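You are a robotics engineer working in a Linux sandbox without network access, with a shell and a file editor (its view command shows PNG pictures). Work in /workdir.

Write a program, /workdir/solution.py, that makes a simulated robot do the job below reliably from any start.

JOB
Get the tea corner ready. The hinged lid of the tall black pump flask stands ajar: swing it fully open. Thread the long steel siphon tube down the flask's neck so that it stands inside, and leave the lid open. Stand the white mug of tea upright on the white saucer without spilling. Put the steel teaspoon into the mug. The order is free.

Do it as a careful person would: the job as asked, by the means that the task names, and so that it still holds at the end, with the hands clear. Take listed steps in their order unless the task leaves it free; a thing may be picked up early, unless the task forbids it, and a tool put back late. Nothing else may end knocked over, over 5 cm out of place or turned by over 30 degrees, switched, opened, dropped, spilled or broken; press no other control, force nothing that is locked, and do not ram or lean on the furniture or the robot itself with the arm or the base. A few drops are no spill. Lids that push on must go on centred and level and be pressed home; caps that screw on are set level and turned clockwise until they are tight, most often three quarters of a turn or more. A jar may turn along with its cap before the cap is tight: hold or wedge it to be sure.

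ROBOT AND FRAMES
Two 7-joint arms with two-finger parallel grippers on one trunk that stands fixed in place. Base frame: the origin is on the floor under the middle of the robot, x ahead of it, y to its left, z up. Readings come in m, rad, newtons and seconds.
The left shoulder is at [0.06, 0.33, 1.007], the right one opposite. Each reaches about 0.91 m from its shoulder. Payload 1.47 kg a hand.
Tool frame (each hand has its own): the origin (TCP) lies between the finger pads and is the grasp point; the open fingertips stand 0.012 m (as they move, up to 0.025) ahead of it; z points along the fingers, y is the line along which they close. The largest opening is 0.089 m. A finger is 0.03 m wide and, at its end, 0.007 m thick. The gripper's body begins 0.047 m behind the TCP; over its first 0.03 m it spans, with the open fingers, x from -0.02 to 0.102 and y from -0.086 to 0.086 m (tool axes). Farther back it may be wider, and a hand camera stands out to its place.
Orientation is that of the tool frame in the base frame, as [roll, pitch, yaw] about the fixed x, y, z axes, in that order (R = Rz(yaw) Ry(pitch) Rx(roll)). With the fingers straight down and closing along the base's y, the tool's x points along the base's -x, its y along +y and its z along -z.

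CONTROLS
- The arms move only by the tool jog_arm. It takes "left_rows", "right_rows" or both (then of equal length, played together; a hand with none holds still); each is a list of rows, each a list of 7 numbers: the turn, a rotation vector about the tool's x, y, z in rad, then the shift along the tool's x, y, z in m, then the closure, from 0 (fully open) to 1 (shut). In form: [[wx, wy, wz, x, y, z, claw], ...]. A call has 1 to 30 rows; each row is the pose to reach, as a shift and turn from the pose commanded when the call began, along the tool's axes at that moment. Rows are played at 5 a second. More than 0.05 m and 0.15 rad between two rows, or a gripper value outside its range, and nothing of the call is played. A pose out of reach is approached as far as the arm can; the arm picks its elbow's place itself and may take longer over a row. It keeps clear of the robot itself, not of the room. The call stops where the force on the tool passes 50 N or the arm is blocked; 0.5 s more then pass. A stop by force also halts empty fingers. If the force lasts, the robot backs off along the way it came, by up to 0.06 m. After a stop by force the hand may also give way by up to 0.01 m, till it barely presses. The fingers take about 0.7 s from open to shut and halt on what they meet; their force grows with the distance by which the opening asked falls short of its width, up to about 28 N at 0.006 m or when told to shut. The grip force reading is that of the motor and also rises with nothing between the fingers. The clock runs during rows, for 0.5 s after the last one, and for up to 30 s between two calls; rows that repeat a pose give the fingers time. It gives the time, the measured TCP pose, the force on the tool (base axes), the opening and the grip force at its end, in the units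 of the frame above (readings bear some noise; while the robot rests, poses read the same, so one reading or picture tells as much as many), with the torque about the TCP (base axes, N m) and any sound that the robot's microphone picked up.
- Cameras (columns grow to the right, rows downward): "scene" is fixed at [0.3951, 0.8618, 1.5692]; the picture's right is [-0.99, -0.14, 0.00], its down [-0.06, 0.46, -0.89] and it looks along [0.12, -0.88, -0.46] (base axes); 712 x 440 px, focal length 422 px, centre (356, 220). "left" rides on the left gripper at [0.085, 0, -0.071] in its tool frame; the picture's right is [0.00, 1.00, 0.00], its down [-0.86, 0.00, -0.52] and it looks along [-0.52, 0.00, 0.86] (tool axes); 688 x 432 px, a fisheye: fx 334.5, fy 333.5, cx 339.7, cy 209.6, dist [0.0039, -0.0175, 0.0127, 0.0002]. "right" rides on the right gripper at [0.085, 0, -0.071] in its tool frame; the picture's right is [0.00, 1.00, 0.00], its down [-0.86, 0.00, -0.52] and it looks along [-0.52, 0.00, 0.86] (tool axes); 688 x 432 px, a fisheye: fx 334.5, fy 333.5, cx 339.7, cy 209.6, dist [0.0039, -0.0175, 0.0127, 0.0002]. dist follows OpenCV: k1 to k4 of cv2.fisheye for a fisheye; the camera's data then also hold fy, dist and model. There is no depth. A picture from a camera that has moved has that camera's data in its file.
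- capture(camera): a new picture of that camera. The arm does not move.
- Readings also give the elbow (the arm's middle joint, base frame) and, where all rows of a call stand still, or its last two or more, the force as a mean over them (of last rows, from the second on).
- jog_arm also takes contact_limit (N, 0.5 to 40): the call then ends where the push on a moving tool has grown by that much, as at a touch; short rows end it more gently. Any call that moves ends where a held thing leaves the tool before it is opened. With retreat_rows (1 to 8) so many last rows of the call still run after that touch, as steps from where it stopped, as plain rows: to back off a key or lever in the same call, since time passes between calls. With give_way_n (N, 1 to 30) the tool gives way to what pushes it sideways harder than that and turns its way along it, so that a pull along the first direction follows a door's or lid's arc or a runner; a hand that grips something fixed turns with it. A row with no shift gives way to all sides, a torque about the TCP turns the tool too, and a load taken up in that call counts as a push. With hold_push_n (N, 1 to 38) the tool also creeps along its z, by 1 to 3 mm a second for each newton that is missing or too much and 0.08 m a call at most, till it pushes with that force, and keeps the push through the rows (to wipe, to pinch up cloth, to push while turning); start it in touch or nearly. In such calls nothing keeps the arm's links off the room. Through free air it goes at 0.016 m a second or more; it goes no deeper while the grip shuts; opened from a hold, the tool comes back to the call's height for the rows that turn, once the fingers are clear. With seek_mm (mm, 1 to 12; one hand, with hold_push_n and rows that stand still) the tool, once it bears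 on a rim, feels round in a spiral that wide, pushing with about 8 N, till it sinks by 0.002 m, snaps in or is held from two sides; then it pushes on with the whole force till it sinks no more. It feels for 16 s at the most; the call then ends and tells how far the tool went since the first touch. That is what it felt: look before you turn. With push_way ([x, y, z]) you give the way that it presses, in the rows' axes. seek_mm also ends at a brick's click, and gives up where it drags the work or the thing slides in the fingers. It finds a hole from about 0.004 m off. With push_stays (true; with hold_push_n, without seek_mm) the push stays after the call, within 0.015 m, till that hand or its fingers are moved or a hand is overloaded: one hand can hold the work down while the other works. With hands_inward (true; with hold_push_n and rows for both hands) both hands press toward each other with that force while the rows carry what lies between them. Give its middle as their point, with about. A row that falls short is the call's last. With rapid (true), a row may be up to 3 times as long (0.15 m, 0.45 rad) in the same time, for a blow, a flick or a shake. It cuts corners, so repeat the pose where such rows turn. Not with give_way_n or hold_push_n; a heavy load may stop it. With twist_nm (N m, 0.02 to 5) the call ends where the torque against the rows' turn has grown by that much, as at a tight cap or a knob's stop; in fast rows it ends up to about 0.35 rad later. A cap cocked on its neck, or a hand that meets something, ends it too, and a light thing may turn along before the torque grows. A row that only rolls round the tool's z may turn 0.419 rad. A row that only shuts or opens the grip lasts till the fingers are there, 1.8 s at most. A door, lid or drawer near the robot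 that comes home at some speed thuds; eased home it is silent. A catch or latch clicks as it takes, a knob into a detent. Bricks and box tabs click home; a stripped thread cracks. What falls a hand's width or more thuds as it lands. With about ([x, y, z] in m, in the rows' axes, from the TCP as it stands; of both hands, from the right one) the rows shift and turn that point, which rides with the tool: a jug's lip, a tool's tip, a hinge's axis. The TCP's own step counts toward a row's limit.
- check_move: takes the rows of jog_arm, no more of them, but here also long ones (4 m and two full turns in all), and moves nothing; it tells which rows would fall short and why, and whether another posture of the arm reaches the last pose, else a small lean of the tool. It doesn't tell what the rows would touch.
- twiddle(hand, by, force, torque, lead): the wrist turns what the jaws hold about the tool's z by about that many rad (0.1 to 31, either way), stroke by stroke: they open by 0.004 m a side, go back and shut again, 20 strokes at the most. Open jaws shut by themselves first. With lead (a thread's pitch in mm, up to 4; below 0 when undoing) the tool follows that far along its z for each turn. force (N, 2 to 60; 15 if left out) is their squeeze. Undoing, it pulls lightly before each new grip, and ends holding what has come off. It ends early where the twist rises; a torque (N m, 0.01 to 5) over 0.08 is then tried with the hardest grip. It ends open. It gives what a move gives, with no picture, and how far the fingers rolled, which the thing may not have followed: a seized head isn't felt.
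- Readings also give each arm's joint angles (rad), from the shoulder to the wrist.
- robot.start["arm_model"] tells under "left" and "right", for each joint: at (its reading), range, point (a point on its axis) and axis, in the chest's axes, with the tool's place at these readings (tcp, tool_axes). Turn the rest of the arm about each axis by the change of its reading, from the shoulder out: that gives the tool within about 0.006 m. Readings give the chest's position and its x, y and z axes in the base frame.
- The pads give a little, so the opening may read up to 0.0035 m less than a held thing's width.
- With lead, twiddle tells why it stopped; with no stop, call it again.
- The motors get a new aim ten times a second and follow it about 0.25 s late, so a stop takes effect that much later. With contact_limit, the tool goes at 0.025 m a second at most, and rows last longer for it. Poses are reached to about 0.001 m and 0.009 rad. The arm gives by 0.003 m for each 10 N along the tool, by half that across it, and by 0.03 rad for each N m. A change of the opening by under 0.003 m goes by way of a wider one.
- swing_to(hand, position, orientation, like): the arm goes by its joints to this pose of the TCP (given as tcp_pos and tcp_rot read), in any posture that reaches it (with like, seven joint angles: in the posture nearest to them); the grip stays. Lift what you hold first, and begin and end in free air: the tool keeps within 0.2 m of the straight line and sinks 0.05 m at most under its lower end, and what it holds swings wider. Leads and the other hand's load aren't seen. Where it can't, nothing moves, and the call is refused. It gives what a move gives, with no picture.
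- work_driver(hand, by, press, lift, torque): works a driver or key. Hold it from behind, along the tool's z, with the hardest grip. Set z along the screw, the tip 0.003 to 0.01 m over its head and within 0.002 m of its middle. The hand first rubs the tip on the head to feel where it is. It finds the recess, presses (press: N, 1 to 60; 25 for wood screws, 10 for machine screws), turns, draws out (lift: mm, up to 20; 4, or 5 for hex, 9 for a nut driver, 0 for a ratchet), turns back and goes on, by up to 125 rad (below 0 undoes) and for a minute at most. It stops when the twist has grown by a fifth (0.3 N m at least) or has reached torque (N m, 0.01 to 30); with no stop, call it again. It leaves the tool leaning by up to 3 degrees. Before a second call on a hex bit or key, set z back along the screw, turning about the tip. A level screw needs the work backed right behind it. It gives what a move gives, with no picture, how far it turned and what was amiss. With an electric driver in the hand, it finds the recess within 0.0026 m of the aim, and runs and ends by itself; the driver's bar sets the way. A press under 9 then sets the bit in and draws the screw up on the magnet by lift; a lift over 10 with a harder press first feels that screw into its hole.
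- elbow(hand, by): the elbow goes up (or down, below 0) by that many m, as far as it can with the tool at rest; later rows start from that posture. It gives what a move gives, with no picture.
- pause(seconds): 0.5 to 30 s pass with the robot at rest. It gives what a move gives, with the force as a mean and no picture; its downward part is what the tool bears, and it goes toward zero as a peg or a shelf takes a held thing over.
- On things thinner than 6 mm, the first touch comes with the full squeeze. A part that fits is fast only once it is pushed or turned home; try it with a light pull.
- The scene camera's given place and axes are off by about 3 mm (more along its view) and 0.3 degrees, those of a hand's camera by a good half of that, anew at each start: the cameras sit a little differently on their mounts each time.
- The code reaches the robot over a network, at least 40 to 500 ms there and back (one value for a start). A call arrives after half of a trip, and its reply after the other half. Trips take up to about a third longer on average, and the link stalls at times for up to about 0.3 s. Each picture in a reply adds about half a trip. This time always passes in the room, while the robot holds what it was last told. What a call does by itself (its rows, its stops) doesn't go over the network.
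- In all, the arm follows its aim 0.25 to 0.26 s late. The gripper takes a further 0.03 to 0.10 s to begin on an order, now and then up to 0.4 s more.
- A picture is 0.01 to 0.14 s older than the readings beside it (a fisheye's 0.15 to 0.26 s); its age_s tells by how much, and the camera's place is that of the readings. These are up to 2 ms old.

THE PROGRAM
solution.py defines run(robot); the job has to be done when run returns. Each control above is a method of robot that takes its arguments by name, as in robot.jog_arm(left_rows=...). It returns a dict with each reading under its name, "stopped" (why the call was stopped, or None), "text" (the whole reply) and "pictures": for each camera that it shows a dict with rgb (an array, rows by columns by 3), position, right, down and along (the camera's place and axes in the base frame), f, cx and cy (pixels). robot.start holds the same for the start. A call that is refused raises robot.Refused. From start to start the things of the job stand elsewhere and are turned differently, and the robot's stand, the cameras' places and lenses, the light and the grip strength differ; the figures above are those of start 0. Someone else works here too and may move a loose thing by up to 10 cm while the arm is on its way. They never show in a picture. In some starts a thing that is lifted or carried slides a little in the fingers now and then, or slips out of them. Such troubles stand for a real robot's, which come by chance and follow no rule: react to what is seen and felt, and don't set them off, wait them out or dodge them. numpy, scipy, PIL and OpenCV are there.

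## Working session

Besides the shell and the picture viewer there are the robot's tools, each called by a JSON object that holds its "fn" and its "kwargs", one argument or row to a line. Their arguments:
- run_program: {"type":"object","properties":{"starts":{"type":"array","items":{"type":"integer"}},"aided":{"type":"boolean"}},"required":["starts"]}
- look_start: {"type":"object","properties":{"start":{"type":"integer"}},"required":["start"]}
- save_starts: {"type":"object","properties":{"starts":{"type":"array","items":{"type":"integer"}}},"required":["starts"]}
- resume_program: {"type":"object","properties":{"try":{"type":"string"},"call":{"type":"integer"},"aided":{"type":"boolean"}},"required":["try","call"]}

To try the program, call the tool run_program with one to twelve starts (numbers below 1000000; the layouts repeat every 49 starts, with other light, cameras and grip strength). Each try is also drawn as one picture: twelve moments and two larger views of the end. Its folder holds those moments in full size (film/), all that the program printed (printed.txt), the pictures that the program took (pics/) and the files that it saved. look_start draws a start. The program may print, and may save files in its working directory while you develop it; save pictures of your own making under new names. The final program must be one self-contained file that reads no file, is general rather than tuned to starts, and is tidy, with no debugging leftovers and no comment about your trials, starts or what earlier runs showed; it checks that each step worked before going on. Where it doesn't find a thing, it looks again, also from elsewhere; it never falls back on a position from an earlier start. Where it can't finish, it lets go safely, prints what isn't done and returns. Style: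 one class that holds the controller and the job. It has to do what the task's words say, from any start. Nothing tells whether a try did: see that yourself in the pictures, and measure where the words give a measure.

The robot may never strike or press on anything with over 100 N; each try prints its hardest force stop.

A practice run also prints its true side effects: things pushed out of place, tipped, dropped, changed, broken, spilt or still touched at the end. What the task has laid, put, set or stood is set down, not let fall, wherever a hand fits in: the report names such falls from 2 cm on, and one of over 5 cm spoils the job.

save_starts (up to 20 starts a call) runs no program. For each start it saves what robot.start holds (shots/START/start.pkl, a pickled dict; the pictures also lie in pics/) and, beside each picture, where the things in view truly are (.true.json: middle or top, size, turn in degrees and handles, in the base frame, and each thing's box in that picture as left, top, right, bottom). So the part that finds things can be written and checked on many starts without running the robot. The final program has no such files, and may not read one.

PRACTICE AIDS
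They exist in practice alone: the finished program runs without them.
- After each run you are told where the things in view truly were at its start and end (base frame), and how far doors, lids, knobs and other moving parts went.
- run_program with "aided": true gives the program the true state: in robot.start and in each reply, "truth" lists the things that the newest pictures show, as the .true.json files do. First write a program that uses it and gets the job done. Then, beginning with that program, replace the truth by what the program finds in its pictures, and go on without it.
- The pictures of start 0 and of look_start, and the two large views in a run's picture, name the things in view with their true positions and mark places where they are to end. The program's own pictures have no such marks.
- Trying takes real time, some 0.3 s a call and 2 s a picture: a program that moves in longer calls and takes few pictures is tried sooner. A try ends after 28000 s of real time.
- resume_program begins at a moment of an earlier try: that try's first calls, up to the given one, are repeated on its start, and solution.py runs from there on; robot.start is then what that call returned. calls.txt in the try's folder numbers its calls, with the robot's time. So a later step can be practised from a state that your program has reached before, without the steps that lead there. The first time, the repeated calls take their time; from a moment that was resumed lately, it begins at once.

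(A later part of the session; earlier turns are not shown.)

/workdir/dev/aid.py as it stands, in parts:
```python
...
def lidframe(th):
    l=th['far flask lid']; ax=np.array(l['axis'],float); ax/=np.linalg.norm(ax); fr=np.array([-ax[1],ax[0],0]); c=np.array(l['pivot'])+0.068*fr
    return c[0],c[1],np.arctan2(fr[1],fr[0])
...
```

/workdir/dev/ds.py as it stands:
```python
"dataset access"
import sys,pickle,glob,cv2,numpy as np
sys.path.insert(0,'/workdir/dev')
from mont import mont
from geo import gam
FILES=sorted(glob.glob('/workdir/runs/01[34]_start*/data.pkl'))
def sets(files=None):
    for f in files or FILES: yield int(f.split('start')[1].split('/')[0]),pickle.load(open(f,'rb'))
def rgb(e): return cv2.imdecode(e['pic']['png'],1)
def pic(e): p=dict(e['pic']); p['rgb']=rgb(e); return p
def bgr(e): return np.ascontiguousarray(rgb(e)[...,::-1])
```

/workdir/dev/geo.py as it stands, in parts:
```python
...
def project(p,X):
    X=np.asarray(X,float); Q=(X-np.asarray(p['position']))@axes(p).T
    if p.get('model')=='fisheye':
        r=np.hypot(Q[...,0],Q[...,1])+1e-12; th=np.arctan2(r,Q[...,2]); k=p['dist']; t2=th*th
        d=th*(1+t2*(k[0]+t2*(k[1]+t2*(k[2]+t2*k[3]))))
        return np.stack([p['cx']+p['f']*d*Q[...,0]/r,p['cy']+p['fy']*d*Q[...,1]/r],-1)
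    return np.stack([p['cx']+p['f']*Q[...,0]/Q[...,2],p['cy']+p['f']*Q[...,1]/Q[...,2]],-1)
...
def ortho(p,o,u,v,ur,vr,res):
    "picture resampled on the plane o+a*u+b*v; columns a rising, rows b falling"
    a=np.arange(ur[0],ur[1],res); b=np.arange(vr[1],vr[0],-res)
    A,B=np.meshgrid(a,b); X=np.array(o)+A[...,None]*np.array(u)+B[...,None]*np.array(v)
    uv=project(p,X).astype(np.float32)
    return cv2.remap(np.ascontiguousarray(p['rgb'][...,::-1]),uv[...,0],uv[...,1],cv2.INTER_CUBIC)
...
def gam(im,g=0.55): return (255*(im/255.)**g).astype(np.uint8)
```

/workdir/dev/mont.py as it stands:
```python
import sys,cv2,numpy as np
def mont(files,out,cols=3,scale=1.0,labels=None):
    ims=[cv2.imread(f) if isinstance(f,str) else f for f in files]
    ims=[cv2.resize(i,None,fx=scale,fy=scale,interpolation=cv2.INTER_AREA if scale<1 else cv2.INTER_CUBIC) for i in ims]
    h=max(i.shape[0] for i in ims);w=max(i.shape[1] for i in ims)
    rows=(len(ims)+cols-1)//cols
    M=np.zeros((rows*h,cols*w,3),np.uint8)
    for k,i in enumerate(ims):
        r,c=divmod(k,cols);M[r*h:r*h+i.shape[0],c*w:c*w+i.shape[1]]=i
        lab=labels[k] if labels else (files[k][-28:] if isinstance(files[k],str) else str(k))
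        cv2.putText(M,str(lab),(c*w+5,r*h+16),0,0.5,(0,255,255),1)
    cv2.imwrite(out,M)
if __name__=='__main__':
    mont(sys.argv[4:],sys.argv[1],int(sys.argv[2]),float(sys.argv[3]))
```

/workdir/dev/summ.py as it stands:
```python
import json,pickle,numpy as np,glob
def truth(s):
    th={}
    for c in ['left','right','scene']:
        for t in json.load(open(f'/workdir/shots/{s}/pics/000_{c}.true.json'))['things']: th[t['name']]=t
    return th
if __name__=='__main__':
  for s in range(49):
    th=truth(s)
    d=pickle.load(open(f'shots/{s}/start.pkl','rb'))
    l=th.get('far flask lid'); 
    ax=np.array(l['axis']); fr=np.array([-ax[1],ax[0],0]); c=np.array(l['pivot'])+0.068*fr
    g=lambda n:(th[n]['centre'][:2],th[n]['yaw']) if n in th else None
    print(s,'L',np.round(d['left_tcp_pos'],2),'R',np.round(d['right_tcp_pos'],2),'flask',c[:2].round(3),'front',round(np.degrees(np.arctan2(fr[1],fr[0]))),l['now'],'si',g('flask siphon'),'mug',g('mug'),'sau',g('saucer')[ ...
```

View /workdir/view/m.png

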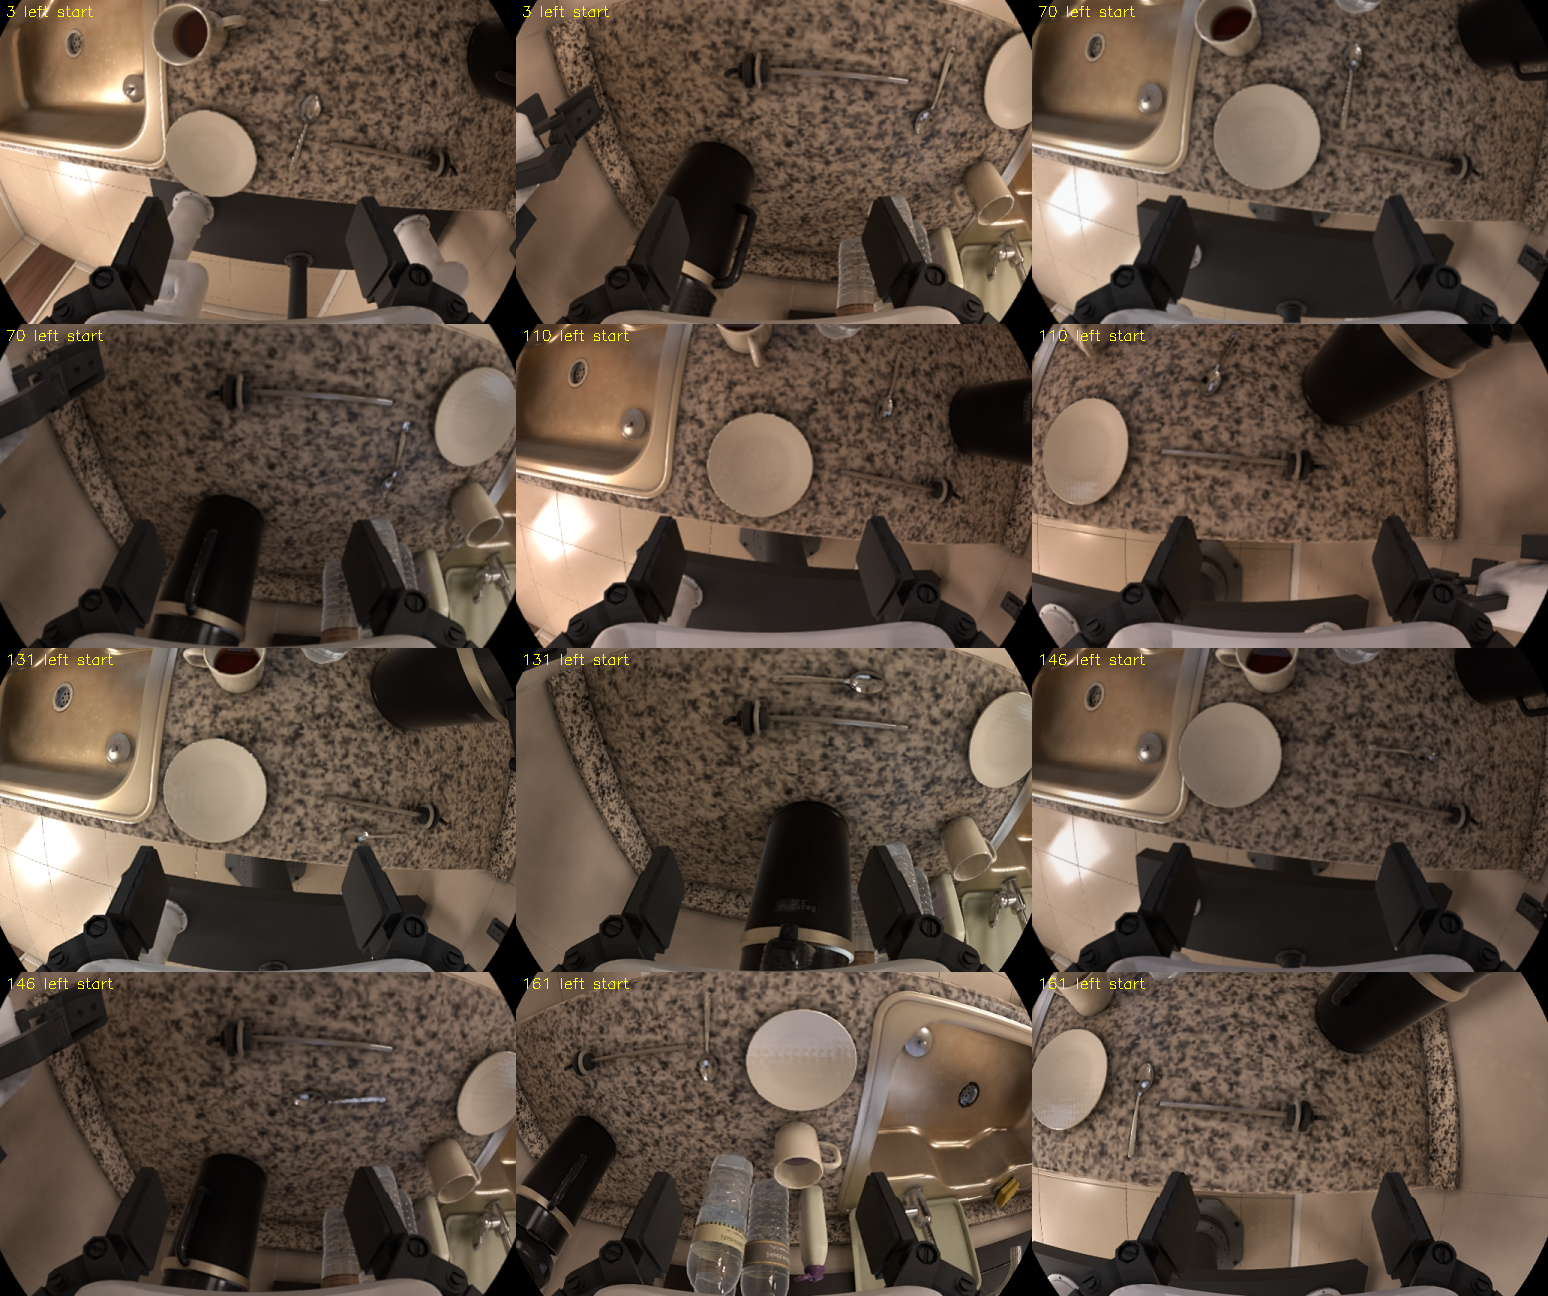

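```bash
cd /workdir && cat > /tmp/v2.py <<'EOF'
from ds import *
from aid import *
import geo
tag,cam,stage,first,count=sys.argv[1],sys.argv[2],sys.argv[3],int(sys.argv[4]),int(sys.argv[5]); half=int(sys.argv[6]); ims=[];lab=[]
for s,d in sets():
    es=[e for e in d['data'] if e['tag']==tag and (e['cam']=='scene')==(cam=='scene') and e['stage']==stage]
    for e in es[first:first+count]:
        x,y,a=lidframe(e['th']); u,v=geo.project(e['pic'],[x,y,1.16]).astype(int)
        im=cv2.copyMakeBorder(bgr(e),400,400,400,400,0)[v+400-half:v+400+half,u+400-half:u+400+half]
        ims.append(cv2.resize(gam(im,0.7),(320,320),interpolation=cv2.INTER_CUBIC)); lab.append(f"{s} {e['cam']} {np.degrees(a):.0f} lid {e['th']['far flask lid']['now']}")
mont(ims[:20],'/workdir/view/m.png',5,1,lab)
EOF
dev/py /tmp/v2.py find_flask hand lid 0 2 190
```

```text
(no output)
```

View /workdir/view/m.png

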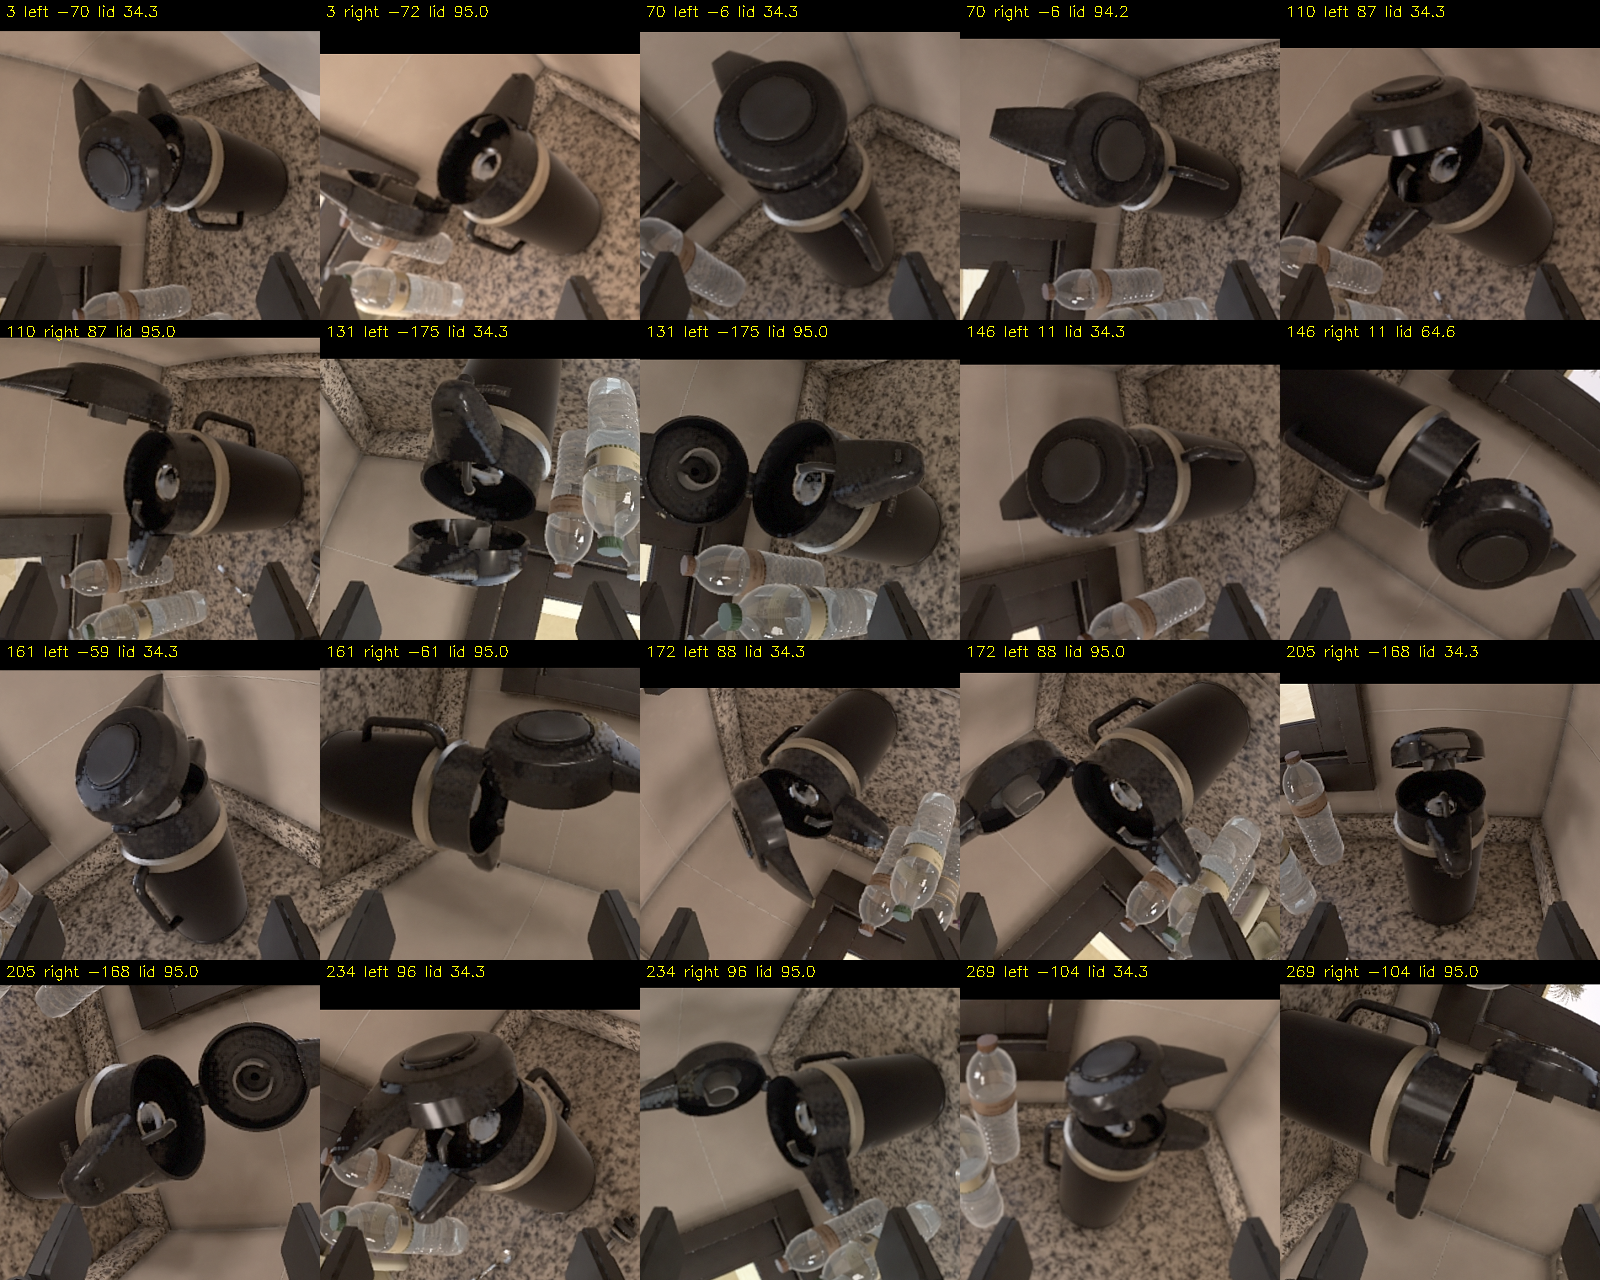

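```bash
cd /workdir && cat > /tmp/v3.py <<'EOF'
from ds import *
from aid import *
import geo
ims=[];lab=[]
for s,d in sets():
    es=[e for e in d['data'] if e['tag']=='survey']+[e for e in d['data'] if e['tag']=='check_spoon' and e['cam']!='scene'][:1]
    col=[]
    for e in es:
        t=e['th']['teaspoon']; a=np.radians(t['yaw']); u=np.array([np.cos(a),np.sin(a),0]); v=np.array([-u[1],u[0],0])
        im=geo.ortho(pic(e),[*t['centre'][:2],0.905],u,v,(-.09,.09),(-.028,.028),0.0005)
        ims.append(gam(im,0.7)); lab.append(s)
    while len(ims)%4: ims.append(ims[-1]*0); lab.append('')
mont(ims,'/workdir/view/m.png',4,1,lab)
EOF
dev/py /tmp/v3.py
```

```text
(no output)
```

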